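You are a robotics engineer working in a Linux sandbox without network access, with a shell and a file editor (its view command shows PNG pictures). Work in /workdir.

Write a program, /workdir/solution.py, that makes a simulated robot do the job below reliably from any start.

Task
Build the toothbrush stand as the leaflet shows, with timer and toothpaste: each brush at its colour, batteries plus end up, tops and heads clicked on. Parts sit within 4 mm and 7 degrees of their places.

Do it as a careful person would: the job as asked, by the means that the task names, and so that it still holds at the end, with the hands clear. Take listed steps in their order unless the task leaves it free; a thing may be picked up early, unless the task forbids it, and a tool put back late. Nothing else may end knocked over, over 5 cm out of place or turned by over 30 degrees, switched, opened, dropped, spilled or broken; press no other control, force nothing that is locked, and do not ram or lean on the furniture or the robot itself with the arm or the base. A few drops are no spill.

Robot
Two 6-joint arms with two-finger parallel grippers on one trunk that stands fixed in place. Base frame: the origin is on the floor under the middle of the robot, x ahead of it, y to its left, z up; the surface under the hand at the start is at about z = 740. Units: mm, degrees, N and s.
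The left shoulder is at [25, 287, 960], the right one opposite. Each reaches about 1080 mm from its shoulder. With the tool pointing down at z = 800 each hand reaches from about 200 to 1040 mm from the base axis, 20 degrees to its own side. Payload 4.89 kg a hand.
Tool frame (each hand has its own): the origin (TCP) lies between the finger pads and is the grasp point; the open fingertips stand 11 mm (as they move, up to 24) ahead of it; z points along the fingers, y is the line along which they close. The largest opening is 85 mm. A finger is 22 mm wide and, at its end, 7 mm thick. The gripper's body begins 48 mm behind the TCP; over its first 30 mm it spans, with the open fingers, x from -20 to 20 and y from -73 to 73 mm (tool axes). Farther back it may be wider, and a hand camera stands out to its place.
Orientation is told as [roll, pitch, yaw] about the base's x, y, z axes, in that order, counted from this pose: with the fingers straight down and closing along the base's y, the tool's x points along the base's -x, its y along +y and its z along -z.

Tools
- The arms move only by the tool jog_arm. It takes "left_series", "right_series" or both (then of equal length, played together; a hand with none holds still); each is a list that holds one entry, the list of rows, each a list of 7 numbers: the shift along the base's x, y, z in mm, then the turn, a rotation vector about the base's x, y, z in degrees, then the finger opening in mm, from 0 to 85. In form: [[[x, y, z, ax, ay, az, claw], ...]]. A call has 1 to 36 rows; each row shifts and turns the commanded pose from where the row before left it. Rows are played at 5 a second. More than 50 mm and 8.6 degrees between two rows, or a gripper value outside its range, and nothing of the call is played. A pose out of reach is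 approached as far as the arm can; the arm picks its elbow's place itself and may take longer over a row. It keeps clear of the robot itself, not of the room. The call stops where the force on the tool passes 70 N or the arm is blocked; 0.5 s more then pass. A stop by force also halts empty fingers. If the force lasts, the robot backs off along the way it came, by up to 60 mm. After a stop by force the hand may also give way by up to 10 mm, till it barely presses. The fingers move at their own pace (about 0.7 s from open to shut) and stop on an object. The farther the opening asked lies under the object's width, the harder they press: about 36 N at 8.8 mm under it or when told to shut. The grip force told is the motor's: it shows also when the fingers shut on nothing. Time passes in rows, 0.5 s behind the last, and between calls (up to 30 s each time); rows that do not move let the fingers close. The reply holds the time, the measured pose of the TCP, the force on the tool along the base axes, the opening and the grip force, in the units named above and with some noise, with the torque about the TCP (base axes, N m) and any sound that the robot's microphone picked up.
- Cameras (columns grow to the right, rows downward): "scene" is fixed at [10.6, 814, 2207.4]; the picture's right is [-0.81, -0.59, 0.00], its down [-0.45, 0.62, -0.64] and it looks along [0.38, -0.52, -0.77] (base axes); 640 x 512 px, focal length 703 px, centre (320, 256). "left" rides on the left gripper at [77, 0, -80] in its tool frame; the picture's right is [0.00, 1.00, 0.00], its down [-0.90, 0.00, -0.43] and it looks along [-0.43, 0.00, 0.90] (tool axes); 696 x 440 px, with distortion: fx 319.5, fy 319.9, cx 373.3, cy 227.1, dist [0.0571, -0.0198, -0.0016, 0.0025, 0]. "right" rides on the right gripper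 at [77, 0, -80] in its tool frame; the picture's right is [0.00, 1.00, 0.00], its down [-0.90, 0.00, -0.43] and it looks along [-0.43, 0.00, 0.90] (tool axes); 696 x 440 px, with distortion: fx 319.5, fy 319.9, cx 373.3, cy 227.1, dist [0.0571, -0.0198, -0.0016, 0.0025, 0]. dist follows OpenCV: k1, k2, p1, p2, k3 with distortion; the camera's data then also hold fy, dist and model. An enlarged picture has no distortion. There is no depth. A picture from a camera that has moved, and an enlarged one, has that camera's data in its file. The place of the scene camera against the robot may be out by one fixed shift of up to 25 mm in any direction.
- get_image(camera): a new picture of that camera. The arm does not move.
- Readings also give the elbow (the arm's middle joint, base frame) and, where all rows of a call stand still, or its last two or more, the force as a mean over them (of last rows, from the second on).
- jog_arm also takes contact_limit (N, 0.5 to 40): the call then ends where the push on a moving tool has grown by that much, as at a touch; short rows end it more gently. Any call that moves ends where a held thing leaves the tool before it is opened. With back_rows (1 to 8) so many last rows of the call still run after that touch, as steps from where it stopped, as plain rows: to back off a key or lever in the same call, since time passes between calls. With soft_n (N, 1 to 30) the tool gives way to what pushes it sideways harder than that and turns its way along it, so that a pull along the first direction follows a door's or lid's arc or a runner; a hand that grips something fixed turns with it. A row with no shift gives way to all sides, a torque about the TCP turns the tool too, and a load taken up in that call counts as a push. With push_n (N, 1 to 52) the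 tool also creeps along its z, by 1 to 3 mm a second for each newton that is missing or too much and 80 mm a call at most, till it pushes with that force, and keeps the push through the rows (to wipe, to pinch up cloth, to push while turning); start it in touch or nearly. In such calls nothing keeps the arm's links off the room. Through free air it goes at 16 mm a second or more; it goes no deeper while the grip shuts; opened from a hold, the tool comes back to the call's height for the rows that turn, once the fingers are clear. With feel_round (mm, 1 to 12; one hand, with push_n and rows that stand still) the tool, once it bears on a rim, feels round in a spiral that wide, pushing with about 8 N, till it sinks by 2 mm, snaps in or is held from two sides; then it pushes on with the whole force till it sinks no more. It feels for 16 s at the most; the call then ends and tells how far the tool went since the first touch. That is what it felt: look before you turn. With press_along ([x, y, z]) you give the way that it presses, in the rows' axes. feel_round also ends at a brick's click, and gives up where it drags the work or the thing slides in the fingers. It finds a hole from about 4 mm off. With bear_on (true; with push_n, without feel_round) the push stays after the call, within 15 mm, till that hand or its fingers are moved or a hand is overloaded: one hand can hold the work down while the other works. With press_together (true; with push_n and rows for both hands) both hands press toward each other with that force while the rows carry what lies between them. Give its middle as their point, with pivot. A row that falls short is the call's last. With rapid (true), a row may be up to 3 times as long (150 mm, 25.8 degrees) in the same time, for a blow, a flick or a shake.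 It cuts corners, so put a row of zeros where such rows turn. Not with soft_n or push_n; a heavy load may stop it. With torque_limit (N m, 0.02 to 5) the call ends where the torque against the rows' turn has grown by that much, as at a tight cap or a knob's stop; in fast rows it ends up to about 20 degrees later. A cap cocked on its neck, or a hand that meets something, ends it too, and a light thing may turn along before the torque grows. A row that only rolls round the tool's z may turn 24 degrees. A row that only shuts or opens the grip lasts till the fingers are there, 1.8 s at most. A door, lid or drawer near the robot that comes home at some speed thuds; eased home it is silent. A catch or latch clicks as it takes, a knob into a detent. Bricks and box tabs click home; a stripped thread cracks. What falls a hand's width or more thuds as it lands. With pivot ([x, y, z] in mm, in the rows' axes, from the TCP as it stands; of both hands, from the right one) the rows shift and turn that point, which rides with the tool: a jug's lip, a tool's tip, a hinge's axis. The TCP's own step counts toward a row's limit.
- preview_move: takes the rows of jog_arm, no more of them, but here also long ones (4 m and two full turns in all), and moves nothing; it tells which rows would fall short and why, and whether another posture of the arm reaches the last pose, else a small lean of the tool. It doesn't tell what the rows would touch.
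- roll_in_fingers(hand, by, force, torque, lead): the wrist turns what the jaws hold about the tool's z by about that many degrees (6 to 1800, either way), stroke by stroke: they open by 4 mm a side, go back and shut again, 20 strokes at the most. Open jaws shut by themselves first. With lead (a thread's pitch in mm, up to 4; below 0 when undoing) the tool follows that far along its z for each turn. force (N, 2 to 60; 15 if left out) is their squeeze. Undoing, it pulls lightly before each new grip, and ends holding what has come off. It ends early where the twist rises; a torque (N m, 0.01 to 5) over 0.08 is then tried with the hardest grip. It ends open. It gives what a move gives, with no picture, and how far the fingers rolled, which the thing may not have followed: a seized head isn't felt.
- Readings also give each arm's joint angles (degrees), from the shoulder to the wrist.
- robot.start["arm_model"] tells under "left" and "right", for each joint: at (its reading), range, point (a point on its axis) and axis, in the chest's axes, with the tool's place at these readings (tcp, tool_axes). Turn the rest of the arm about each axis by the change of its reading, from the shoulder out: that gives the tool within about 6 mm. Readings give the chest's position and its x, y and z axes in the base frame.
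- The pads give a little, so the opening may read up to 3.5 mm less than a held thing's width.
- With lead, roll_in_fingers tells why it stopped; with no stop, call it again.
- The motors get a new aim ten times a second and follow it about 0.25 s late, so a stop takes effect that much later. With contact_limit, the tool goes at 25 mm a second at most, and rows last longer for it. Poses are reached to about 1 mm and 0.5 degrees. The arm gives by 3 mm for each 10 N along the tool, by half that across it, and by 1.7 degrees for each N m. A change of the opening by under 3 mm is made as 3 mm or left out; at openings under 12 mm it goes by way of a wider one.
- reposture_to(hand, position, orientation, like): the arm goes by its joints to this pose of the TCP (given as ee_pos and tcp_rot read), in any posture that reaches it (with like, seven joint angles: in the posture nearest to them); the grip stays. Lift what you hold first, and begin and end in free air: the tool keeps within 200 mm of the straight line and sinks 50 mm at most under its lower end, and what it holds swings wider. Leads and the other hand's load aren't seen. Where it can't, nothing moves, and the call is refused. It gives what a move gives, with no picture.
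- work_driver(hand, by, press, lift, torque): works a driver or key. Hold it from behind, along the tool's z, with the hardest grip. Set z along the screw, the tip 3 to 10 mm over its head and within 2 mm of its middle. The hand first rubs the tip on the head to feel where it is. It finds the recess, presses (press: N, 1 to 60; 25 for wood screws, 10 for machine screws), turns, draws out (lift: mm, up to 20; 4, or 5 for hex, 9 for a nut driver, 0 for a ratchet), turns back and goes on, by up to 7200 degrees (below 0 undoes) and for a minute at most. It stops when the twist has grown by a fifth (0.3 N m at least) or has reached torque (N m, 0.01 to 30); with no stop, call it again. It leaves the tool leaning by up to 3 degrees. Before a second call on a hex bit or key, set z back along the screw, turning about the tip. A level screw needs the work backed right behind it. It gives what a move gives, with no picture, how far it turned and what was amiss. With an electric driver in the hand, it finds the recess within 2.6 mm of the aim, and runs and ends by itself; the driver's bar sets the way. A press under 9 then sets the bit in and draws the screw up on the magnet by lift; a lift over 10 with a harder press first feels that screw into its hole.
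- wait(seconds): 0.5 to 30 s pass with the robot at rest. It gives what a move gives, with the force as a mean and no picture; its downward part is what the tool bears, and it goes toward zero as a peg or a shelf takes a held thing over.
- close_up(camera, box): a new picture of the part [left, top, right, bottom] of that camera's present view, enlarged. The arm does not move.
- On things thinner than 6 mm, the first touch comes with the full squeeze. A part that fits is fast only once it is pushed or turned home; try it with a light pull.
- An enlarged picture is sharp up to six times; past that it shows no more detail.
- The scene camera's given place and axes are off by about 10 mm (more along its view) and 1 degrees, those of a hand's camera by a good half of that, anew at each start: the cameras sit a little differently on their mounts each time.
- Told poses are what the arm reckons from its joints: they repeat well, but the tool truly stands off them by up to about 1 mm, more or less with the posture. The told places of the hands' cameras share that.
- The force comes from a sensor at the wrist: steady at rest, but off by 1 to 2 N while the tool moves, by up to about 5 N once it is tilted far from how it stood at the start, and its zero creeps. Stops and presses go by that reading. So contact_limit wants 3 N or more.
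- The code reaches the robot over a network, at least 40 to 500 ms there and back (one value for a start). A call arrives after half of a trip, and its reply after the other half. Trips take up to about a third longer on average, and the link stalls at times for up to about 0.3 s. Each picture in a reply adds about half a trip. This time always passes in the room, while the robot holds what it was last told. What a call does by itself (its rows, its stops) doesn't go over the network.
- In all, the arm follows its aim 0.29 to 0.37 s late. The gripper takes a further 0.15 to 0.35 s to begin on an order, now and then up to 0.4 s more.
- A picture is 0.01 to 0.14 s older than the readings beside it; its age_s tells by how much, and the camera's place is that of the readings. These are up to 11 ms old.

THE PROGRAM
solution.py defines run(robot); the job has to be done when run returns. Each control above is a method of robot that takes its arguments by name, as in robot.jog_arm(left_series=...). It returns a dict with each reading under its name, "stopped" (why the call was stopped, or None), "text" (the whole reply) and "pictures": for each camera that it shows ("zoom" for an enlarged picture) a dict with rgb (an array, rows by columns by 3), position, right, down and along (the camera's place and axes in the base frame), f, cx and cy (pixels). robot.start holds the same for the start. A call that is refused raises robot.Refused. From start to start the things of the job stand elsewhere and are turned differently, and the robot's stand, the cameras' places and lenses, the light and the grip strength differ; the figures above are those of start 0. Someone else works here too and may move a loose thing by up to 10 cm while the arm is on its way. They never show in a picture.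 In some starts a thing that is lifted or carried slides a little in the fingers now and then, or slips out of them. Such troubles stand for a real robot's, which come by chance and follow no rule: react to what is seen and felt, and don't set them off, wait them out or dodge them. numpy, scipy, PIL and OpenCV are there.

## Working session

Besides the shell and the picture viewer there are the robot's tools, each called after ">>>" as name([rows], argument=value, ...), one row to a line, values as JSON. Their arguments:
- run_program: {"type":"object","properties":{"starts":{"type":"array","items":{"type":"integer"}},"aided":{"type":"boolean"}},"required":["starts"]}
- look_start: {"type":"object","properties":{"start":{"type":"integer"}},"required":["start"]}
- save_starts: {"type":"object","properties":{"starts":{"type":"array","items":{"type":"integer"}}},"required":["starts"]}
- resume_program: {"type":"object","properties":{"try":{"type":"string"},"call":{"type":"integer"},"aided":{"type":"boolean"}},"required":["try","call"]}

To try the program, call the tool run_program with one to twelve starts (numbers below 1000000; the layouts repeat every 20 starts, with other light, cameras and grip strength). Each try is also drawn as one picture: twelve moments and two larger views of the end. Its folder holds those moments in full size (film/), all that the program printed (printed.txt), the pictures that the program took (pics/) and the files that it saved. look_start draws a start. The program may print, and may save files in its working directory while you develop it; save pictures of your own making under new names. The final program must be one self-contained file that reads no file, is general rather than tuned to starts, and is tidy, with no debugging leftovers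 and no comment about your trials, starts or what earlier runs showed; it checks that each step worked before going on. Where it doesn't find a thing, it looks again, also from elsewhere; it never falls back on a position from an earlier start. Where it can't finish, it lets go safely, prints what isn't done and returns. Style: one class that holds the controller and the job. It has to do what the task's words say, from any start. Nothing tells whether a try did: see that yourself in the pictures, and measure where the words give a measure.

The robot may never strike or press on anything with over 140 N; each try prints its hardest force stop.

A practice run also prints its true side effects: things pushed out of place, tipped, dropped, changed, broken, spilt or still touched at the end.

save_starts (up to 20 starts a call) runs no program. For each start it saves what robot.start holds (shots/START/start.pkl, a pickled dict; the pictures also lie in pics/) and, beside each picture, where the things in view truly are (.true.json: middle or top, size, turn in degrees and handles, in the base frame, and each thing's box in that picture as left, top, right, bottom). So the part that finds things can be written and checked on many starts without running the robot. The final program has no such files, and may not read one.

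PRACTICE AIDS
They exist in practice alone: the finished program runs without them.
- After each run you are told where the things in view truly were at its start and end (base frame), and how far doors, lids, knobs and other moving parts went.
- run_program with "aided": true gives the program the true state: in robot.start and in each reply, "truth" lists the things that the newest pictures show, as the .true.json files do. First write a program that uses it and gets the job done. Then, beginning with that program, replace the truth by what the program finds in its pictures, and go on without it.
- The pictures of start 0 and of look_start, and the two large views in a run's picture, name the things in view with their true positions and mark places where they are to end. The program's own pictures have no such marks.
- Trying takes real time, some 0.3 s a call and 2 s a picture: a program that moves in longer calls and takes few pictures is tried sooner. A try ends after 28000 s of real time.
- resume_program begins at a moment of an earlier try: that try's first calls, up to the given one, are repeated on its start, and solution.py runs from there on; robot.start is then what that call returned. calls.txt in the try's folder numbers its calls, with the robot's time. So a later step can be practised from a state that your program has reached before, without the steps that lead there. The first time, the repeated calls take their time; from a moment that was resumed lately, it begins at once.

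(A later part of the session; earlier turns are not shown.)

```bash
cd /workdir; cat dev/p2_vision.py
```

```text
# ---------------------------------------------------------------- pictures

def make_view(picture, tool, opening, camera):
    """An undistorted picture with its tool pose; camera holds the hand's mount and table grey."""
    return SimpleNamespace(rgb=picture["rgb"], focal=picture["f"], tool=tool, opening=opening, camera=camera,
                           centre=np.array([picture["cx"], picture["cy"]]) - 0.5, maps={},
                           smooth=cv2.GaussianBlur(picture["rgb"].astype(np.float32), (0, 0), 0.9))


def table_grey(views):
    """The table's colour in these pictures: that of most of their colourless pixels."""
    pixels = np.vstack([view.rgb[60:280:4, 100:600:4].reshape(-1, 3) for view in views]).astype(float)
    return np.median(pixels[(pixels.min(1) > 0.72 * pixels.max(1)) & (pixels.max(1) > 40)], axis=0)


def mount_pose(error):
    """The camera's pose in the tool frame, given the six errors of its mount."""
    nominal = shift(*CAMERA_PLACE)
    nominal[:3, :3] = CAMERA_AXES
    return nominal @ twist(error)


def eye(view):
    return apply(view.tool, view.camera.mount[:3, 3])


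def project(view, points):
    local = apply(inverse(view.tool @ view.camera.mount), points)
    return local[..., :2] / np.maximum(local[..., 2:], 1.0) * view.focal + view.centre


def rays(view, pixels):
    flat = (np.asarray(pixels, float) - view.centre) / view.focal
    return unit(np.concatenate([flat, np.ones_like(flat[..., :1])], -1) @ (view.tool @ view.camera.mount)[:3, :3].T)


def at_height(view, pixels, z):
    """Where the rays through these pixels cross the level z."""
    way, start = rays(view, pixels), eye(view)
    return start + way * (z - start[2]) / np.minimum(way[..., 2:], -0.05)


def sample(image, pixels, mode=cv2.INTER_LINEAR):
    pixels = pixels.astype(np.float32)
    return cv2.remap(image, pixels[..., 0], pixels[..., 1], mode)


def behind_fingers(view, points, margin):
    boxes = hand_boxes(view.opening)[:7] + np.array([-margin, margin])[:, None]
    start = apply(inverse(view.tool), points)
    way = view.camera.mount[:3, 3] - start + 1e-9
    low, high = (boxes[:, :1] - start) / way, (boxes[:, 1:] - start) / way
    enter, leave = np.minimum(low, high).max(-1), np.maximum(low, high).min(-1)
    return ((enter < leave) & (leave > 0)).any(0)


def hidden(view, points, things, steps=RAY_STEPS):
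    """Which points the things hide from the camera."""
    path = points[:, None] + unit(eye(view) - points)[:, None] * steps[:, None]
    result = np.zeros(len(points), bool)
    for thing in things:
        if len(points) and np.linalg.norm(path[::4, ::4] - middle(thing), axis=-1).min() < \
                thing.model.height / 2 + thing.model.rows[:, 1].max() + 15:
            result |= inside(thing, path).any(1)
    return result


def colour_map(view, name):
    """How surely each pixel shows a colour, or "white", or is "clear" of the fingers."""
    if name in view.maps:
        return view.maps[name]
    height, width = view.rgb.shape[:2]
    if name == "hsv":
        result = cv2.cvtColor(view.smooth * (0.47 / view.camera.grey).astype(np.float32), cv2.COLOR_RGB2HSV)
    elif name == "clear":
        pixels = grid(np.linspace(0, height, 56), np.linspace(0, width, 88))[:, ::-1]
        free = ~behind_fingers(view, eye(view) + 300 * rays(view, pixels), 3.0)
        result = cv2.resize(free.reshape(56, 88).astype(np.float32), (width, height))
        result *= view.rgb.max(-1) > 0
    else:
        hue, saturation, value = cv2.split(colour_map(view, "hsv"))
        if name == "white":
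            result = ramp(saturation, 0.3, 0.2) * (0.3 * ramp(value, 0.22, 0.32) + 0.7 * ramp(value, 0.5, 0.62))
        else:
            centre, width = HUES[name]
            faintest = 0.33 if centre < 60 else 0.2
            result = (ramp(np.abs(wrap(hue - centre)), 1.3 * width, 0.8 * width) * ramp(value, 0.03, 0.08)
                      * ramp(saturation, faintest - 0.08, faintest + 0.08))
    view.maps[name] = result.astype(np.float32)
    return view.maps[name]


def blobs(view, colour):
    """The middles of a colour's patches, in pixels."""
    mask = (colour_map(view, colour) * colour_map(view, "clear") > 0.5).astype(np.uint8)
    _, _, stats, centres = cv2.connectedComponentsWithStats(mask)
    side = np.sqrt(stats[1:, cv2.CC_STAT_AREA]) / view.focal
    return centres[1:][(side > 0.008) & (side < 0.45)]


# ---------------------------------------------------------------- finding things by their colours

def likeness(views, thing, moves, others=()):
    """How well the pictures show a part's colours (0 to 1) after each of these shifts."""
    model, pick = thing.model, (slice(None, None, 2), slice(None, None, 4))
    points = apply(thing.pose, model.points[pick].reshape(-1, 3))
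    faces, paints = model.faces[pick].reshape(-1, 3) @ thing.pose[:3, :3].T, model.paints[pick].ravel()
    light = 0.3 + 0.7 * ramp(unit(faces)[:, 2], 0.2, 0.8)
    centre = apply(thing.pose, model.mark)
    halo = centre + circle(0, model.rows[0, 1] + 12, count=12)[:, :3]
    shown = {paint: np.zeros(len(moves)) for paint in ("own", "white", "halo") if paint in paints or paint == "halo"}
    seen = {paint: np.zeros(len(moves)) for paint in shown}
    for view in views:
        if np.abs(project(view, centre) - np.array(view.rgb.shape[1::-1]) / 2).max() > 420:
            continue
        area = (faces * unit(eye(view) - points)).sum(1)
        area[area > 0] *= ~hidden(view, points[area > 0], [thing, *others], RAY_STEPS[::2])
        for paint in shown:
            chosen = (area > 0) & (paints == paint)
            spots, weights = (halo, np.ones(len(halo))) if paint == "halo" else (points[chosen], area[chosen])
            if len(spots):
                pixels = project(view, spots + moves[:, None])
                weights = sample(colour_map(view, "clear"), pixels) * weights
                values = sample(colour_map(view, "white" if paint == "white" else thing.colour), pixels)
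                if paint == "white":
                    values = np.minimum(values / light[chosen], 1.0)
                shown[paint] += (weights * values).sum(1)
                seen[paint] += weights.sum(1)
    share = {paint: shown[paint] / (seen[paint] + 3.0) for paint in shown}
    return share["own"] * share.get("white", 1.0) * (1 - share["halo"] ** 2)


def erase(views, colours, points):
    """Takes colours out of the pictures within the outline of the points, as a known thing explains them."""
    for view, colour in itertools.product(views, colours):
        hull = cv2.convexHull(np.clip(project(view, points), -5000, 5000).astype(np.int32))
        cv2.fillConvexPoly(colour_map(view, colour), hull, 0.0)
        cv2.polylines(colour_map(view, colour), [hull], True, 0.0, 5)


def rest_poses(kind, table, lying):
    """The ways in which a part can rest, with its foot over the origin."""
    model = MODELS[kind]
    if not lying:
        yaws = [0] if model.is_round else range(0, 360 if kind == "head" else 180, 30)
        floors = [table + RACK_HEIGHT, table] if kind == "head" else [table]
        return [shift(z=floor) @ turn(z=yaw) for floor in floors for yaw in yaws]
    droop, rolls = {"top": (1.0, [0]), "paste": (7.5, [90]), "head": (1.0, [0, 90, 180])}.get(kind, (0.0, [0]))
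    return [shift(z=table + model.rows[0, 1]) @ turn(z=heading) @ turn(y=90 + droop) @ turn(z=roll)
            for heading in range(0, 360, 20) for roll in rolls]


def climb(views, thing, others):
    """Shifts and turns a part on the table to where it fits the pictures best; gives that fit."""
    score, mark = 0.0, thing.model.mark
    fixed_yaw = thing.model.is_round and lean(thing.pose) < 10
    for step, swing in ((2.5, 10.0), (1.5, 5.0), (0.7, 2.5)):
        moves = grid(*[np.arange(-2, 3) * step] * 2, [0])
        pivot, trials = shift(*apply(thing.pose, mark)), []
        for angle in [0] if fixed_yaw else (0, -swing, swing):
            trial = moved(thing, pivot @ turn(z=angle) @ inverse(pivot) @ thing.pose)
            scores = likeness(views, trial, moves, others)
            trials.append((scores.max(), shift(*moves[scores.argmax()]) @ trial.pose))
        score, thing.pose = max(trials, key=lambda trial: trial[0])
    return score


def moved(thing, pose):
    return SimpleNamespace(**{**vars(thing), "pose": pose})


def search_part(views, part, table, others, lying, allowed):
    """The best match for a part among all patches of its colour, as (score, pose)."""
    poses, trials = rest_poses(part.kind, table, lying), []
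    mark = part.model.mark
    heights = {round(apply(poses[0], mark)[2])} | ({round(table + 66)} if part.kind == "paste" and not lying else set())
    seeds = np.vstack([at_height(view, blobs(view, part.colour), z) for view in views for z in heights])
    seeds = [seed for seed in seeds if allowed(seed)
             and not any(inside(other, [*seed[:2], table + 14], -3.0) for other in others)]
    moves = grid(*[np.arange(-8, 9, 4.0)] * 2, [0])
    while seeds:
        near = np.linalg.norm(np.array(seeds)[:, :2] - seeds[0][:2], axis=1) < 10
        seed = np.array(seeds)[near].mean(0)
        seeds = [spot for spot, used in zip(seeds, near) if not used]
        first = moved(part, shift(*(seed - apply(poses[0], mark))[:2]) @ poses[0])
        if tint(views, part.colour, apply(first.pose, mark) + moves) < 0.3:
            continue
        for pose in poses:
            trial = moved(part, shift(*(seed - apply(pose, mark))[:2]) @ pose)
            scores = likeness(views, trial, moves)
            trials.append((scores.max(), moved(part, shift(*moves[scores.argmax()]) @ trial.pose)))
    best = [trial for _, trial in sorted(trials, key=lambda trial: -trial[0])[:4]]
    results = [(climb(views, trial, others), trial.pose) for trial in best]
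    return max(results, key=lambda result: result[0], default=(0.0, None))


def tint(views, colour, points):
    """The share of the pictures that show a colour at any of the points, among those that see them."""
    shown = seen = 0.0
    for view in views:
        pixels = project(view, points[None])
        clear = sample(colour_map(view, "clear"), pixels)
        shown += (clear * sample(colour_map(view, colour), pixels)).max()
        seen += clear.mean()
    return shown / (seen + 0.1)


def overhead(views, colour, z):
    """A plan of the workplace at the level z (rows along x, 2 mm each): where the pictures show a colour."""
    xs, ys = np.meshgrid(np.arange(150.0, 1150.0, 2), np.arange(-900.0, 900.0, 2), indexing="ij")
    points, shown, seen = np.stack([xs, ys, np.full_like(xs, z)], -1), 0.0, 0.0
    for view in views:
        pixels = project(view, points)
        weight = sample(colour_map(view, "clear"), pixels) * (400 / np.linalg.norm(points - eye(view), axis=-1)) ** 2
        shown, seen = shown + weight * sample(colour_map(view, colour), pixels), seen + weight
    return (shown / (seen + 0.02)).astype(np.float32), points


def match_plan(plan, points, pattern, half, yaws):
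    """The score and level pose at which a pattern, a function of local x and y, fits a plan best."""
    xs, ys = np.meshgrid(*[np.arange(-half, half + 1, 2.0)] * 2, indexing="ij")
    results = []
    for yaw in yaws:
        cos, sin = np.cos(np.radians(yaw)), np.sin(np.radians(yaw))
        kernel = pattern(cos * xs + sin * ys, cos * ys - sin * xs).astype(np.float32)
        kernel = np.where(kernel > 0, kernel / kernel[kernel > 0].sum(), kernel / -kernel[kernel < 0].sum())
        fit = cv2.filter2D(plan, -1, kernel, borderType=cv2.BORDER_REPLICATE)
        place = points[np.unravel_index(fit.argmax(), fit.shape)]
        results.append((float(fit.max()), shift(*place) @ turn(z=yaw)))
    return max(results, key=lambda result: result[0])


def search_liner(views, table):
    """The liner: a white bar with darker holes and a darker surround."""
    def pattern(x, y):
        hole = np.min([np.hypot(x - slot, y) for slot in SLOTS.values()], 0)
        outside = np.maximum(abs(x) - 110, abs(y) - 20)
        return 1.0 * ((outside < -2) & (hole > 14)) - 3.0 * (hole < 12) - 1.0 * ((outside > 3) & (outside < 12))
    plan, points = overhead(views, "white", table + 32)
    score, pose = match_plan(plan, points, pattern, 126, range(0, 180, 3))
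    return score, shift(z=-32) @ pose


def search_leaflet(views, table, others):
    """The foot of the leaflet: a long white edge that faces the robot."""
    def pattern(x, y):
        return 1.0 * ((abs(y) < 205) & (x > 2) & (x < 60)) - 1.0 * (
            ((abs(y) < 205) & (x < -2) & (x > -24)) | ((abs(abs(y) - 245) < 15) & (abs(x - 15) < 15)))
    plan, points = overhead(views, "white", table + 3)
    for other in others:
        plan[inside(other, points + [0, 0, 10], -25.0)] = 0.3
    return match_plan(np.maximum(plan, 0.3), points, pattern, 266, range(-60, 61, 3))


def search_table(views, table):
    """The outline of the table's top: the hull of the largest colourless patch."""
    plan, points = overhead(views, "white", table)
    mask = cv2.morphologyEx((plan > 0.2).astype(np.uint8), cv2.MORPH_OPEN, np.ones((9, 9), np.uint8))
    _, labels, stats, _ = cv2.connectedComponentsWithStats(mask)
    patch = labels == 1 + stats[1:, cv2.CC_STAT_AREA].argmax()
    return cv2.convexHull(points[patch][:, :2].astype(np.float32))


def within(hull, point, margin=0.0):
    return cv2.pointPolygonTest(hull, (float(point[0]), float(point[1])), True) > margin


def search_bars(views, table, hull):
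    """The two wooden bars, first the one that has more white above it, as the rack with the heads has."""
    def pattern(x, y):
        outside = np.maximum(abs(x) - 90, abs(y) - 23)
        return 1.0 * (outside < -2) - 1.0 * ((outside > 5) & (outside < 14))
    plan, points = overhead(views, "wood", table + RACK_HEIGHT)
    plan *= cv2.fillConvexPoly(np.zeros_like(plan), ((hull - points[0, 0, :2]) / 2)[..., ::-1].astype(np.int32), 1.0)
    white, bars = overhead(views, "white", table + RACK_HEIGHT + 66)[0], []
    for _ in range(2):
        pose = match_plan(plan, points, pattern, 110, range(0, 180, 4))[1]
        local = np.abs(apply(inverse(pose), points))
        plan[(local[..., 0] < 100) & (local[..., 1] < 35)] = 0.0
        bars.append((np.percentile(white[(local[..., 0] < 75) & (local[..., 1] < 12)], 90), pose))
    return [pose for _, pose in sorted(bars, key=lambda bar: -bar[0])]


def search_stand(views, table):
    """The stand, from its row of dots: every two dots suggest a pose that the others must bear out."""
    dots = np.array([[x, DOT_Y, 26.0] for x in SLOTS.values()])
    between = np.array([[x, y, 26.0] for x in (-143, -110, -55, 0, 55, 110, 143) for y in (DOT_Y, -DOT_Y)])
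    best = (0.0, None)
    for view in views:
        spots = [at_height(view, blobs(view, colour), table + 26) for colour in COLOURS]
        for i, j in itertools.combinations(range(4), 2):
            for first, second in itertools.product(spots[i], spots[j]):
                if abs(np.linalg.norm(second - first) / (dots[j, 0] - dots[i, 0]) - 1) > 0.07:
                    continue
                pose = (shift(*(first + second) / 2) @ turn(z=bearing(second - first))
                        @ shift(*-(dots[i] + dots[j]) / 2))
                misses = [np.linalg.norm(seen - dot, axis=1).min(initial=99.0)
                          for seen, dot in zip(spots, apply(pose, dots))]
                stone = sample(colour_map(view, "white"), project(view, apply(pose, between))[None]).mean()
                score = float(np.mean(ramp(np.array(misses), 7.0, 1.0)) * (0.5 + 0.5 * stone))
                best = max(best, (score, pose), key=lambda result: result[0])
    return best


def search_boards(views, table):
    """Points on wooden boards, on the book and beyond the table's edge."""
    wood, points = overhead(views, "wood", table + 14)
    mask = (wood + overhead(views, "red", table + 14)[0] > 0.4).astype(np.uint8)
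    mask = cv2.morphologyEx(mask, cv2.MORPH_CLOSE, np.ones((7, 7), np.uint8))
    mask = cv2.morphologyEx(mask, cv2.MORPH_OPEN, cv2.getStructuringElement(cv2.MORPH_ELLIPSE, (15, 15)))
    return points[::3, ::3][mask[::3, ::3] > 0] + [0, 0, 4]


# ---------------------------------------------------------------- measuring things by their edges

def outline(view, thing, others):
    """The visible points of a thing's edges and silhouette, and their tangents."""
    model, edges = thing.model, thing.model.edges
    if model.points is not None:
        facing = (model.faces * (apply(inverse(thing.pose), eye(view)) - model.points)).sum(-1)
        after = np.roll(facing, -1, 1)
        level, k = np.nonzero((facing * after < 0) & (np.abs(model.rises[..., 2]) > 0.5))
        share = (facing[level, k] / (facing[level, k] - after[level, k]))[:, None]
        points = (1 - share) * model.points[level, k] + share * np.roll(model.points, -1, 1)[level, k]
        edges = np.vstack([edges, np.c_[points, model.rises[level, k]]])
    points, tangents = apply(thing.pose, edges[:, :3]), edges[:, 3:] @ thing.pose[:3, :3].T
    pixels, size = project(view, points), np.array(view.rgb.shape[1::-1])
    keep = np.all((pixels > 5) & (pixels < size - 6), axis=1) & ~behind_fingers(view, points, 0.7)
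    keep[keep] = ~hidden(view, points[keep], [thing, *others])
    return points[keep], tangents[keep]


def edge_profiles(view, points, tangents, reach):
    """How sharply the picture changes across each outline point, up to reach mm to either side."""
    pixels = project(view, points)
    along = unit(project(view, points + 0.05 * tangents) - pixels)
    normals = along[:, ::-1] * [-1, 1]
    scale = view.focal / apply(inverse(view.tool @ view.camera.mount), points.mean(0))[2]
    half = int(max(2.5, reach * scale) * 2) + 2
    steps = np.arange(-half, half + 1) * 0.5
    across = pixels[:, None] + steps[:, None] * normals[:, None]
    colours = sum(sample(view.smooth, across + side * along[:, None], cv2.INTER_CUBIC) for side in (-1.5, 0, 1.5))
    sharpness = np.linalg.norm(colours[:, 2:] - colours[:, :-2], axis=-1) * 40 / view.camera.grey.mean()
    return SimpleNamespace(points=points, pixels=pixels, normals=normals, scale=scale,
                           steps=steps[1:-1], sharpness=sharpness)


def nearest_edges(profiles, expected, width):
    """For each profile, the place in pixels of the likeliest edge near the expected one, or NaN."""
    left, centre, right = (profiles.sharpness[:, k:k + len(profiles.steps) - 2] for k in range(3))
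    places = profiles.steps[1:-1] + 0.25 * (left - right) / np.minimum(left - 2 * centre + right, -1e-6)
    merit = np.sqrt(np.minimum(centre, 25)) * np.exp(-((places - expected[:, None]) / width) ** 2)
    merit = np.where((centre > left) & (centre >= right) & (centre > 2.5), merit, 0.0)
    return np.where(merit.max(1) > 0.1, places[np.arange(len(places)), merit.argmax(1)], np.nan)


def fit_edges(views, thing, spread, pivot=None, others=(), reach=3.0):
    """Moves a thing so that its outline lies on the pictures' edges; gives the share that does.

    spread holds the expected error of its pose, as three shifts and three turns of the pivot pose.
    """
    pivot = shift(*middle(thing)) if pivot is None else pivot
    start, spread, error, share = thing.pose, np.array(spread, float), np.zeros(6), 0.0
    for stage, span in enumerate((reach, reach / 2, 1.0, 0.7)):
        found = []
        for view in views:
            points, tangents = outline(view, thing, others)
            if len(points) > 8:
                profiles = edge_profiles(view, points, tangents, span)
                nudged = [apply(pivot @ twist(0.01 * axis) @ inverse(pivot), points) for axis in np.eye(6)]
                profiles.slopes = ((project(view, np.array(nudged)) - profiles.pixels) * profiles.normals).sum(-1).T * 100
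                found.append(profiles)
        if not found:
            return 0.0
        step = best_guess(found, spread, reach) if stage == 0 else np.zeros(6)
        slopes = np.vstack([profiles.slopes / profiles.scale for profiles in found])
        for width in (1.0, 0.7, 0.5, 0.5):
            gaps = np.concatenate([nearest_edges(p, p.slopes @ step, max(1.5, width * p.scale)) / p.scale for p in found])
            weights = np.nan_to_num(1 / (1 + ((gaps - slopes @ step) / (0.4 * width)) ** 2)) / 0.5 ** 2
            step = np.linalg.solve((slopes.T * weights) @ slopes + np.diag(spread ** -2),
                                   (slopes.T * weights) @ np.nan_to_num(gaps) - error / spread ** 2)
        error += step
        thing.pose = pivot @ twist(error) @ inverse(pivot) @ start
        limit = np.concatenate([np.full(len(p.points), max(0.35, 0.7 / p.scale)) for p in found])
        share = float(np.mean(np.abs(gaps - slopes @ step) < limit))
    return share


def best_guess(found, spread, reach):
    """Of many random small moves, the one that lays the most outline points on edges."""
    guesses = np.random.default_rng(0).normal(size=(3000, 6)) * np.minimum(spread, [reach / 2] * 3 + [2 * reach] * 3)
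    guesses[:1000] *= 0.4
    merit = 0.0
    for profiles in found:
        edges = np.sqrt(np.minimum(profiles.sharpness, 16))
        edges[:, [0, -1]] = edges.mean()
        index = np.clip(np.rint((guesses @ profiles.slopes.T - profiles.steps[0]) * 2), 0, edges.shape[1] - 1)
        merit = merit + edges[np.arange(len(edges)), index.astype(int)].sum(1)
    return guesses[np.argmax(merit)]


def calibrate(views, stand, table):
    """Finds a hand camera's mount and the stand's pose from pictures of the stand.

    Gives the share of the stand's edges that the worst picture bears out; 0 if too few show it.
    """
    camera, start, solution = views[0].camera, stand.pose, np.zeros(10)
    spread = np.array([6, 6, 6, 0.7, 0.7, 0.7, 50, 50, 0.6, 50])

    def set_up(values):
        camera.mount = mount_pose(values[:6])
        stand.pose = shift(*values[6:9]) @ shift(z=table - start[2, 3]) @ start @ turn(z=values[9])

    def misses(values):
        set_up(values)
        return [((project(view, apply(stand.pose, local)) - seen) * normals).sum(-1) / scale
                for view, local, seen, normals, scale in matches]

    matches = []
    for view in views:
        alone = moved(stand, search_stand([view], table)[1])
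        if alone.pose is None or np.abs(difference(alone.pose, start)).max() > 30 or \
                fit_edges([view], alone, [3, 3, 10, 1.5, 1.5, 1.5], reach=4.0) < 0.5:
            continue
        profiles = edge_profiles(view, *outline(view, alone, ()), 1.0)
        gaps = nearest_edges(profiles, np.zeros(len(profiles.points)), 2.0)
        good = np.isfinite(gaps)
        seen = profiles.pixels[good] + gaps[good, None] * profiles.normals[good]
        matches.append((view, apply(inverse(alone.pose), profiles.points[good]), seen,
                        profiles.normals[good], profiles.scale))
    if len(matches) < 4:
        return 0.0
    for loss in ("linear", "cauchy"):
        solution = least_squares(lambda values: np.concatenate([*misses(values), values / spread]),
                                 solution, loss=loss, f_scale=0.4).x
    return min(float(np.mean(np.abs(gaps) < 0.6)) for gaps in misses(solution))
```

```bash
cd /workdir; cat dev/p3_control.py
```

```text
# ---------------------------------------------------------------- the job

class Trouble(Exception):
    """A step did not work out."""


class StandBuilder:
    """Controls both arms and builds the stand, step by step."""

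    def __init__(self, robot):
        self.robot, self.readings = robot, dict(robot.start)
        self.arms = robot.start["arm_model"]
        self.chest = shift(*robot.start["chest position"])
        self.chest[:3, :3] = np.array(robot.start["chest axes"]).T
        self.cameras = {hand: SimpleNamespace(mount=mount_pose(np.zeros(6)), grey=np.full(3, 130.0), calibrated=False)
                        for hand in HANDS}
        self.commands = {hand: self.tool(hand) for hand in HANDS}
        self.angles = {hand: np.array([bearing(-self.tool(hand)[:3, 0]), 0.0]) for hand in HANDS}
        self.openings = dict.fromkeys(HANDS, OPEN)
        self.active, self.held, self.grip, self.sounds = None, None, None, []
        self.table_outline, self.fixtures, self.rack = None, np.empty((0, 3)), None
        self.stand = new_thing("stand")
        self.liner = new_thing("liner", host=self.stand, seat=shift(z=6))
        barrels = [new_thing("barrel", colour, self.liner, shift(SLOTS[colour], 0, 4)) for colour in COLOURS]
        batteries = [new_thing("battery", "purple", barrel, shift(z=20)) for barrel in barrels]
        tops = [new_thing("top", barrel.colour, barrel, shift(z=50)) for barrel in barrels]
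        heads = [new_thing("head", top.colour, top, shift(z=65)) for top in tops]
        extras = [new_thing("timer", "orange", self.stand, shift(-143, 0, 6)),
                  new_thing("paste", "teal", self.stand, shift(143, 0, 6))]
        self.parts = [self.liner, *barrels, *batteries, *tops, *heads, *extras]

    # ------------------------------------------------------------ the arms

    def tool(self, hand):
        pose = shift(*self.readings[f"{hand}_ee_pos"])
        pose[:3, :3] = Rotation.from_euler("xyz", self.readings[f"{hand}_tcp_rot"], degrees=True).as_matrix()
        return pose @ TOOL_DOWN

    def follow(self, hand, poses, **options):
        """Leads the tool through the poses, a row each; gives why it was stopped, or None."""
        for first in range(0, len(poses), 36):
            path = [self.commands[hand], *poses[first:first + 36]]
            rows = [[*map(float, difference(after, before)), float(self.openings[hand])]
                    for before, after in zip(path, path[1:])]
            reply = self.robot.jog_arm(**{f"{hand}_series": [rows]}, **options)
            self.take_readings(reply)
            self.commands[hand] = self.tool(hand) if reply["stopped"] else path[-1]
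            if self.held and self.readings[f"{hand}_opening"] < HANDLING[self.held.kind].width - 3.9:
                self.held.pose, self.held = self.tool(hand) @ self.grip, None
                raise Trouble("it slipped out of the fingers")
            if reply["stopped"]:
                return reply["stopped"]
        return None

    def take_readings(self, reply):
        self.readings.update(reply)
        self.sounds += [line for line in reply["text"].lower().splitlines() if line.startswith("heard")]

    def rest(self):
        self.take_readings(self.robot.wait(seconds=0.5))

    def run_through(self, hand, poses):
        """Moves through free air along the poses and makes sure that the tool has arrived."""
        stopped = self.follow(hand, poses)
        miss = difference(self.tool(hand), poses[-1])
        if stopped or np.abs(miss).max() > 5:
            self.commands[hand] = self.tool(hand)
            raise Trouble(f"the {hand} arm did not arrive: {stopped or 'out of reach'}")
        self.commands[hand] = advance(self.commands[hand], 0.3 * miss)

    def glide(self, hand, goal):
        self.run_through(hand, straight(self.commands[hand], goal))

    def settle(self, hand, goal, tolerance):
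        """Goes to a pose exactly; joints stick over short ways, so each new try takes a short run-up."""
        if np.abs(difference(goal, self.tool(hand))).max() > 2:
            self.travel(hand, np.r_[goal[:3, 3], self.angles[hand] + wrap(tool_angles(goal) - self.angles[hand])], goal)
        for _ in range(5):
            miss = difference(goal, self.tool(hand))
            if np.hypot(*miss[:2]) < tolerance and (self.held is not self.liner or abs(miss[5]) < 0.15):
                return
            self.run_through(hand, [advance(goal, share * np.array([3, 3, 6, 0, 0, 1.5])) for share in (0.6, 1, 0.4, 0)])

    def feel_down(self, hand, heights, force=TOUCH):
        """Lowers the tool through these heights, a row each; tells whether it met this force first."""
        start = self.commands[hand]
        return bool(self.follow(hand, [shift(z=z - start[2, 3]) @ start for z in heights], contact_limit=force))

    def set_opening(self, hand, opening):
        self.openings[hand] = opening
        self.follow(hand, [self.commands[hand]])
        return self.readings[f"{hand}_opening"]

    def arm_at(self, hand, joints):
        """The joints' points and axes and the tool's pose at these joint readings."""
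        arm, pose, points, axes = self.arms[hand], self.chest, [], []
        for point, axis, change in zip(np.array(arm["point"]), np.array(arm["axis"]), joints - arm["at"]):
            points.append(apply(pose, point))
            axes.append(pose[:3, :3] @ axis)
            pose = pose @ shift(*point) @ turn(*axis * change) @ shift(*-point)
        tool = shift(*arm["tcp"])
        tool[:3, :3] = np.array(arm["tool_axes"]).T
        return np.array(points), np.array(axes), pose @ tool

    def wrist_at(self, hand, aim):
        """Points along the forearm and the wrist with the tool at an aim, or None if it is out of reach."""
        joints = np.array(self.arms[hand]["at"], float)
        home = self.arm_at(hand, joints)[2]
        start = np.r_[home[:3, 3], bearing(-home[:3, 0]), 0.0]
        for share in (0.2, 0.4, 0.6, 0.8, 1, 1, 1, 1):
            points, axes, pose = self.arm_at(hand, joints)
            miss = difference(tool_pose(start + share * (aim - start)), pose)
            slopes = np.c_[np.radians(np.cross(axes, pose[:3, 3] - points)), axes].T
            joints += np.clip(np.linalg.lstsq(slopes, miss, rcond=1e-4)[0], -60, 60)
        low, high = np.array(self.arms[hand]["range"]).T
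        if np.abs(miss).max() > 1 or np.any((low < high) & ((joints < low + 8) | (joints > high - 8))):
            return None
        return np.vstack([points[4:], np.linspace(points[3], points[4], 6)])

    # ------------------------------------------------------------ keeping clear

    def things(self, *left_out):
        """The things whose places are known, but for those left out and the one in the hand."""
        return [thing for thing in [self.stand, *self.parts]
                if thing.pose is not None and all(thing is not other for other in (self.held, *left_out))]

    def obstacles(self, *left_out):
        return np.vstack([self.fixtures, *map(cloud, self.things(*left_out))])

    def choose_aim(self, hand, aims, opening, obstacles, sight=None):
        """Of the aims that the arm reaches, the roomiest, with its room; sight is a point to keep in view."""
        rated = []
        for aim in aims:
            pose = tool_pose(aim)
            near = nearby(obstacles, aim[:3])
            room = min(box_gap(hand_boxes(opening), apply(inverse(pose), near)),
                       apply(pose, corners(hand_boxes(opening)[6:]))[:, 2].min() - TABLE, ROOMY)
            view = ROOMY if sight is None else line_gap(sight, apply(pose, CAMERA_PLACE), near[near[:, 2] > sight[2]])
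            for yaw in (wrap(aim[3]), wrap(aim[3]) - np.copysign(360, wrap(aim[3]))):
                rated.append((room + 0.1 * min(view, 30) - 0.004 * abs(yaw), room, np.r_[aim[:3], yaw, aim[4]]))
        for _, room, aim in sorted(rated, key=lambda entry: -entry[0]):
            wrist = self.wrist_at(hand, aim)
            if wrist is not None and wrist[:, 2].min() > TABLE + WRIST_RADIUS and \
                    np.linalg.norm(obstacles - wrist[:, None], axis=-1).min(initial=np.inf) > WRIST_RADIUS:
                return room, aim
        return -1.0, None

    def room_at(self, hand, aims):
        """The least room that the hand and its load have at any of these aims."""
        boxes, obstacles = hand_boxes(self.openings[hand]), self.obstacles()
        if self.held:
            load = apply(self.grip, self.held.model.cloud)
            boxes = np.vstack([boxes, [[load.min(0), load.max(0)]]])
        return min(min(box_gap(boxes, apply(inverse(tool_pose(aim)), nearby(obstacles, aim[:3]))),
                       apply(tool_pose(aim), corners(boxes))[:, 2].min() - TABLE) for aim in aims)

    def travel(self, hand, aim, end=None):
        """Rises, crosses over everything that is known, and sinks to the aim, or to an exact pose near it."""
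        if self.active not in (hand, None):
            idle, self.active = self.active, None
            self.travel(idle, PARKED[idle])
        self.active = hand
        start = np.r_[self.commands[hand][:3, 3], self.angles[hand]]
        count = int((np.abs(aim - start) / [30, 30, np.inf, 10, 10]).max())
        way = np.linspace(start, aim, count + 2)
        for height in np.arange(min(max(start[2], aim[2]), 1140.0), 1160.0, 20.0):
            way[:, 2] = height
            if self.room_at(hand, way) > (25 if count else 5):
                break
        poses = straight(self.commands[hand], tool_pose(way[0]))
        rows = np.hypot(*(aim - start)[:2]) / ROW_SHIFT, np.hypot(*(aim - start)[3:]) / ROW_TURN
        poses += [tool_pose(way[0] + share * (way[-1] - way[0])) for share in eased(max(rows))]
        try:
            self.run_through(hand, poses + straight(poses[-1], tool_pose(aim) if end is None else end))
        finally:
            self.angles[hand] = aim[3:] + wrap(tool_angles(self.tool(hand)) - aim[3:])

    # ------------------------------------------------------------ looking

    def look(self, hand, points=None):
        """A picture from the hand at rest; given points, a close-up around them."""
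        self.rest()
        height, width = self.robot.start["pictures"][hand]["rgb"].shape[:2]
        box, camera = np.array([0.0, 0.0, width, height]), self.cameras[hand]
        if points is not None:
            lens = make_view(self.robot.start["pictures"][hand], self.tool(hand), OPEN, camera)
            pixels = project(lens, points)
            half = box[2:] / 2 * np.clip((np.ptp(pixels, axis=0) / box[2:]).max() + 0.12, 0.25, 1.0)
            centre = np.clip((pixels.min(0) + pixels.max(0)) / 2, half, box[2:] - half)
            box = np.r_[centre - half, centre + half]
        picture = self.robot.close_up(camera=hand, box=[float(side) for side in box])["pictures"]["zoom"]
        return make_view(picture, self.tool(hand), self.readings[f"{hand}_opening"], camera)

    def look_at(self, hand, point, distance, angles):
        """A picture of a point from the roomiest of these yaws and tilts; None if none will do."""
        aims = [np.r_[point - apply(tool_pose([0, 0, 0, *pair]), CAMERA_PLACE + distance * CAMERA_AXES[:, 2]), pair]
                for pair in angles]
        room, aim = self.choose_aim(hand, aims, OPEN, self.obstacles())
        self.openings[hand] = self.openings[hand] if self.held else OPEN
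        if room < ROOMY or self.room_at(hand, [aim]) < ROOMY:
            return None
        self.travel(hand, aim)
        return self.look(hand)

    def look_around(self, hand, place):
        """Pictures of the table around a place, from three sides."""
        views = [self.look_at(hand, np.r_[place[0] + ahead, place[1] + aside, TABLE], 390,
                              [(yaw, tilt) for yaw in (0, 45, -45, 90, -90)])
                 for ahead, aside, tilt in ((0, -90, -15), (0, 90, -15), (-20, 0, -40))]
        return [view for view in views if view]

    def scan(self, hand, offset=0.0):
        """Pictures of the hand's half of the table from high up."""
        views = []
        for x, y in SURVEY[hand]:
            self.travel(hand, np.array([x + offset, y + offset, TABLE + 325, 0.0, -10.0]))
            views.append(self.look(hand))
        return views

    def calibrate_camera(self, hand, far_views):
        """Measures how the hand's camera sits on its mount, by pictures of the stand from several sides."""
        for turned in (0, 15, -15):
            views = [self.look_at(hand, apply(self.stand.pose, [along, 0, 26]), distance, [(yaw + turned, tilt)])
                     for along, distance, yaw, tilt in CALIBRATION]
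            views = [view for view in views if view]
            score, self.stand.pose = search_stand(views[-2:], TABLE)
            if score > 0.5 and calibrate(views + far_views, self.stand, TABLE) > 0.55:
                self.cameras[hand].calibrated = True
                return
        raise Trouble(f"the {hand} camera could not be calibrated on the stand")
```

```bash
cd /workdir; cat dev/p4_job.py
```

```text
    # ------------------------------------------------------------ finding things

    def survey(self):
        """Finds the stand, calibrates both cameras on it, and then finds everything else."""
        self.active, views = "right", []
        for offset in (0.0, -70.0, 70.0):
            for hand in HANDS:
                own = self.scan(hand, offset)
                self.cameras[hand].grey = table_grey(own)
                views += own
            score, self.stand.pose = search_stand(views, TABLE)
            if score > 0.6:
                break
        else:
            raise Trouble("the stand was not found")
        self.map_room(views)
        self.calibrate_camera("right", [view for view in views if view.camera is self.cameras["right"]])
        views += self.look_at_rack(views)
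        self.calibrate_camera("left", [view for view in views if view.camera is self.cameras["left"]])
        self.map_room(views)
        self.search(views, self.parts)

    def map_room(self, views):
        """Finds the table's outline and what must be left alone: the leaflet, the boards and the book."""
        self.table_outline = search_table(views, TABLE)
        liner = moved(self.liner, search_liner(views, TABLE)[1])
        foot = search_leaflet(views, TABLE, [self.stand, liner])[1]
        self.leaflet = apply(foot, grid(np.linspace(0, 300, 21), np.linspace(-220, 220, 31)) @ LEAFLET_AXES)
        self.fixtures = np.vstack([self.leaflet, *[point for point in search_boards(views, TABLE)
                                                   if within(self.table_outline, point)]])

    def look_at_rack(self, views):
        """Close pictures of the heads, whose colours are too small to tell from high up."""
        self.rack = search_bars(views, TABLE, self.table_outline)[0]
        square = wrap(2 * (bearing(self.rack[:3, 0]) + 90)) / 2
        hand = self.hands_for(self.rack)[0]
        close = [self.look_at(hand, apply(self.rack, [0, 0, 25]), 265, [(square + side, 10)]) for side in (-20, 20)]
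        return [view for view in close if view]

    def hands_for(self, pose):
        return HANDS if pose[1, 3] > self.stand.pose[1, 3] - 60 else HANDS[::-1]

    def search(self, views, wanted):
        """Looks for these parts in the pictures, once all that known things explain is taken out."""
        erase(views, COLOURS, apply(self.stand.pose, grid([-90, 90], [-37, -22], [26])))
        erase(views, HUES, self.leaflet)
        for part in wanted:
            part.pose = None
        for thing in self.things():
            if thing.colour:
                erase(views, [thing.colour], cloud(thing))
        for part in wanted:
            if part is self.liner:
                score, pose = search_liner(views, TABLE)
            else:
                allowed = lambda point: within(self.table_outline, point)
                score, pose = search_part(views, part, TABLE, self.things(), False, allowed)
                if part.kind == "top" or score < 0.5 or len(wanted) < 5:
                    score, pose = max((score, pose), search_part(views, part, TABLE, self.things(), True, allowed), key=lambda result: result[0])
            if score > 0.25:
                part.pose = pose
                if part.colour:
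                    erase(views, [part.colour], cloud(part))

    def seek(self, part):
        """Looks for a part that is not where it was: around that place first, then over the whole table."""
        if part.pose is not None:
            self.search(self.look_around(self.hands_for(part.pose)[0], middle(part)), [part])
        for offset in (0.0, -70.0, 70.0):
            if part.pose is None:
                views = [view for hand in HANDS for view in self.scan(hand, offset)]
                self.search(views + self.look_at_rack(views), [other for other in self.parts if not other.fitted])
        if part.pose is None:
            raise Trouble("it was not found")

    def confirm(self, hand, part):
        """Measures a loose part from close above; tells whether it is still about where it was."""
        view, others = self.look(hand), self.things(part)
        if part is not self.liner:
            climb([view], part, others)
        free_yaw = 0.01 if part.model.is_round and lean(part.pose) < 20 else 4.0
        share = fit_edges([view], part, [2, 2, 0.01, 0.01, 0.01, free_yaw], others=others, reach=5.0)
        return share > 0.4

    # ------------------------------------------------------------ picking up

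    def plan_grasp(self, part):
        """The hand and the aim that take a standing part from above with the most room."""
        handling = HANDLING[part.kind]
        place = apply(part.pose, [0, 0, handling.tips + fingertip(handling.width)])
        facing = bearing(part.pose[:3, 0]) + (90 if part.kind == "head" else 0)
        yaws = range(0, 360, 15) if part.model.is_round else (facing, facing + 180)
        for hand in self.hands_for(part.pose):
            room, aim = self.choose_aim(hand, [np.r_[place, yaw, 0.0] for yaw in yaws], handling.width + 16,
                                        self.obstacles(part), middle(part))
            if room > 1:
                return hand, aim
        raise Trouble("there is no room to take it")

    def grasp(self, hand, part, aim, above):
        """Sinks the last way to the aim with care, shuts the fingers and makes sure of the part's width."""
        handling = HANDLING[part.kind]
        self.travel(hand, aim + [0, 0, above, 0, 0])
        self.settle(hand, tool_pose(aim + [0, 0, above, 0, 0]), 0.7)
        if self.feel_down(hand, stairs(aim[2] + above, aim[2], 5.0), 2 * TOUCH):
            raise Trouble("the fingers met something")
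        width = self.set_opening(hand, handling.squeeze)
        if not handling.width - 4 < width < handling.width + 3:
            self.set_opening(hand, handling.width + 16)
            raise Trouble(f"the fingers closed to {width} mm")
        self.held, self.grip = part, inverse(self.tool(hand)) @ part.pose

    def release(self, hand, wider=16.0):
        part = self.held
        part.pose = self.tool(hand) @ self.grip
        self.set_opening(hand, HANDLING[part.kind].width + wider)
        self.held = None

    def take(self, part):
        """Gets a part into a hand, upright and held from above; gives that hand."""
        handling = HANDLING[part.kind]
        for _ in range(6):
            if lean(part.pose) > 20:
                self.stand_up(part)
                continue
            hand, aim = self.plan_grasp(part)
            self.openings[hand] = handling.width + 16
            self.travel(hand, np.r_[aim[:2], max(TABLE + 155, aim[2] + 70), aim[3:]])
            if not self.confirm(hand, part):
                raise Trouble("it is not where it was seen")
            hand, aim = self.plan_grasp(part)
            self.grasp(hand, part, aim, part.model.height - handling.tips + 8)
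            return hand
        raise Trouble("it could not be taken")

    def stand_up(self, part):
        """Takes a lying part with the hand tilted one way and sets it on its foot with the hand tilted the other."""
        hand = self.hands_for(part.pose)[0]
        self.look_at(hand, middle(part), 250, [(yaw, -20) for yaw in range(-90, 91, 45)])
        if not self.confirm(hand, part):
            raise Trouble("not confirmed")
        opening, plans = HANDLING[part.kind].width + 16, []
        for tilt in (-45, -55, -35, 35, 25, 45):
            heading = bearing(part.pose[:3, 2]) + (0 if tilt < 0 else 180)
            corner = np.array([np.copysign(11, tilt), 0, fingertip(opening - 16)])
            spot = np.r_[apply(part.pose, [0, 0, 22])[:2], TABLE + 2.5]
            aim = np.r_[spot - apply(tool_pose([0, 0, 0, heading, tilt]), corner), heading, tilt]
            room, aim = self.choose_aim(hand, [aim], opening, self.obstacles(part))
            if room > 2:
                room_after, aim_after = self.plan_set_down(hand, part, inverse(tool_pose(aim)) @ part.pose)
                plans.append((min(room, room_after, 8.0), aim))
                if plans[-1][0] >= 8:
                    break
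        room, aim = max(plans, key=lambda plan: plan[0], default=(-1, None))
        if room < 2:
            raise Trouble("there is no room to stand it up")
        self.openings[hand] = opening
        self.grasp(hand, part, aim, 30.0)
        self.set_down(hand)

    def plan_set_down(self, hand, part, grip):
        """The room and the aim for standing a part, held with this grip, on a free spot near its last place."""
        obstacles = self.obstacles(part)
        spots = [np.r_[middle(part)[:2] + step, TABLE] for step in grid(*[np.arange(-160.0, 161, 20)] * 2)]
        spots = [spot for spot in spots if within(self.table_outline, spot, 50.0)
                 and np.linalg.norm(obstacles[:, :2] - spot[:2], axis=1).min() > 35]
        best = (-1.0, None)
        for spot in sorted(spots, key=lambda spot: np.linalg.norm(spot - middle(part)))[:60:3]:
            poses = [shift(*spot) @ turn(z=yaw) @ inverse(grip) for yaw in range(0, 360, 30)]
            found = self.choose_aim(hand, [np.r_[pose[:3, 3], tool_angles(pose)] for pose in poses],
                                    HANDLING[part.kind].width + 16, obstacles)
            best = max(best, found, key=lambda result: result[0])
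            if best[0] >= 8:
                break
        return best

    def set_down(self, hand):
        """Stands the held part on a free spot of the table and lets go."""
        part = self.held
        room, aim = self.plan_set_down(hand, part, self.grip)
        if aim is None:
            raise Trouble("there is no room to set it down")
        self.travel(hand, aim + [0, 0, 50, 0, 0])
        self.measure_grip(hand, self.look(hand, apply(self.tool(hand) @ self.grip, part.model.cloud)))
        self.settle(hand, self.tool_for(hand, shift(*(self.tool(hand) @ self.grip)[:2, 3], TABLE + 10)), 3.0)
        start = self.commands[hand][2, 3]
        self.feel_down(hand, stairs(start, start - 16, 1.5))
        self.release(hand)
        part.pose = shift(*part.pose[:2, 3], TABLE) @ turn(z=bearing(part.pose[:3, 0]))

    # ------------------------------------------------------------ fitting

    def measure_grip(self, hand, view):
        """Measures how the held part sits in the fingers."""
        part, tool = self.held, self.tool(hand)
        spin, expected = 0.01 if part.model.is_round else 1.0, tool @ self.grip
        seen = moved(part, expected)
        share = fit_edges([view], seen, [1.5, 1.0, 0.5, 0.15, 1.0, spin], tool @ shift(z=12))
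        for slide in (2, 5, 8, 12, 16):
            slid = moved(part, shift(z=-slide) @ expected)
            slid_share = fit_edges([view], slid, [2, 1.0, 2.5, 0.15, 3.0, spin], tool @ shift(z=12), reach=4.0) - 0.04
            if slid_share > share:
                share, seen = slid_share, slid
        if share < 0.35:
            raise Trouble("it is not seen in the fingers")
        if lean(seen.pose @ inverse(expected)) < 2:
            seen.pose = shift(*seen.pose[:3, 3] - expected[:3, 3]) @ expected if part.model.is_round else \
                shift(*seen.pose[:3, 3]) @ turn(z=bearing(seen.pose[:3, 0]) - bearing(expected[:3, 0])) @ shift(*-expected[:3, 3]) @ expected
        self.grip = inverse(tool) @ seen.pose
        return seen

    def tool_for(self, hand, goal):
        """The tool's pose, as near as may be to its present one, that holds the part at a goal."""
        part = self.held
        spins = np.arange(0, 360, 1 if part.model.is_round else 360 if part.kind == "head" else 180)
        return max((goal @ turn(z=spin) @ inverse(self.grip) for spin in spins),
                   key=lambda pose: np.sum(pose[:3, :3] * self.tool(hand)[:3, :3]))

    def goal(self, part):
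        """Where a part belongs, upright, by where its host was last seen."""
        entry = apply(part.host.pose @ part.seat, [0, 0, HANDLING[part.kind].depth])
        return shift(*entry) @ shift(z=-HANDLING[part.kind].depth) @ turn(z=bearing(self.stand.pose[:3, 0]))

    def measure_host(self, view, part, seen):
        """Measures where the part's host is, in the picture that also shows the part."""
        host = part.host
        spread = [1.5, 1.5, 0.01, 0.01, 0.01, 0.01] if host.model.is_round else [1.5, 1.5, 0.5, 0.01, 0.01, 0.7]
        share = fit_edges([view], host, spread, others=[seen, *self.things(host)], reach=3.0)
        if share < 0.35:
            raise Trouble("its place is not seen")

    def fit(self, hand, part):
        """Carries the held part over its place, measures both, and pushes it home."""
        handling, goal = HANDLING[part.kind], self.goal(part)
        spins = range(0, 360, 15 if part.model.is_round else 360 if part.kind == "head" else 180)
        poses = [goal @ turn(z=spin) @ inverse(self.grip) for spin in spins]
        entry = apply(goal, [0, 0, handling.depth])
        lift = max(0.0, handling.depth - handling.tips + 1.5)
        room, aim = self.choose_aim(hand, [np.r_[pose[:3, 3] + [0, 0, lift], tool_angles(pose)] for pose in poses],
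                                    handling.width + 10, self.obstacles(part.host), entry + [0, 0, 5])
        if room < 1:
            raise Trouble("there is no room for the hand at its place")
        hovers = [aim + [0, 0, handling.depth - lift + 30 + 0.5 * handling.tips, 0, 0]]
        if part is self.liner:
            hovers = [np.r_[apply(tool_pose(aim), [0, side * (70 + up / 4), -38 - up]), aim[3:]]
                      for up in (0, 40, 80, 120) for side in (1, -1)]
        self.travel(hand, next((hover for hover in hovers if self.room_at(hand, [hover]) > 10), hovers[-1]))
        seen = moved(part, self.tool(hand) @ self.grip)
        around = np.vstack([circle(0, 24)[:, :3] + entry, cloud(seen)[cloud(seen)[:, 2] < seen.pose[2, 3] + handling.tips]])
        view = self.look(hand, None if part.host is self.stand else around)
        self.measure_host(view, part, self.measure_grip(hand, view))
        seated = self.tool_for(hand, self.goal(part))
        home, rim = seated[2, 3], seated[2, 3] + handling.depth
        self.settle(hand, shift(z=handling.depth + 5) @ seated, 0.4)
        end = home + lift - 3 * (lift == 0)
        if handling.push > 20:
            self.feel_down(hand, stairs(rim + 5, home - 2, 1.0), 5.0)
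            print("first touch", self.tool(hand)[2, 3] - home)
            z = self.tool(hand)[2, 3]
            self.feel_down(hand, stairs(z, home - 25, 2.0), 40.0)
        else:
            self.feel_down(hand, stairs(rim + 5, rim - 4, 1.0) + stairs(rim - 4, end + 6, 5.0) + stairs(end + 6, end - 3 * (lift == 0), 1.5), handling.push)
        print("RESULT", part.kind, part.colour, "left to go", self.tool(hand)[2, 3] - home, self.sounds)
        self.sounds = []
        if self.tool(hand)[2, 3] - home - lift > 3.5:
            raise Trouble("it did not go in")
        self.release(hand, 10.0)
        part.pose = shift(*part.pose[:2, 3], self.goal(part)[2, 3]) @ turn(z=bearing(self.stand.pose[:3, 0]))
        part.fitted = True
        self.glide(hand, shift(z=part.model.height - handling.tips + 25) @ self.commands[hand])
        view = self.look(hand, None if part is self.liner else cloud(part))
        fit_edges([view], part, [1, 1, 0.01, 0.01, 0.01, 0.01 if part.model.is_round else 2], others=self.things(part))

    def place(self, part):
        """Brings a part to its place, trying anew after each trouble; tells whether that worked."""
        for attempt in range(ATTEMPTS):
            try:
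                if not self.held and (attempt or part.pose is None):
                    self.seek(part)
                self.fit(self.active if self.held else self.take(part), part)
                return True
            except Trouble as trouble:
                print(f"{name(part)}: {trouble}")
                if "did not go in" in str(trouble): raise
                if not self.held:
                    self.set_opening(self.active, HANDLING[part.kind].width + 16)
                self.glide(self.active, shift(z=40) @ self.tool(self.active))
        return False

    def build(self):
        if self.stand.pose is None:
            self.survey()
        for part in self.parts:
            if not part.fitted and not self.place(part):
                return


def run(robot):
    StandBuilder(robot).build()
```

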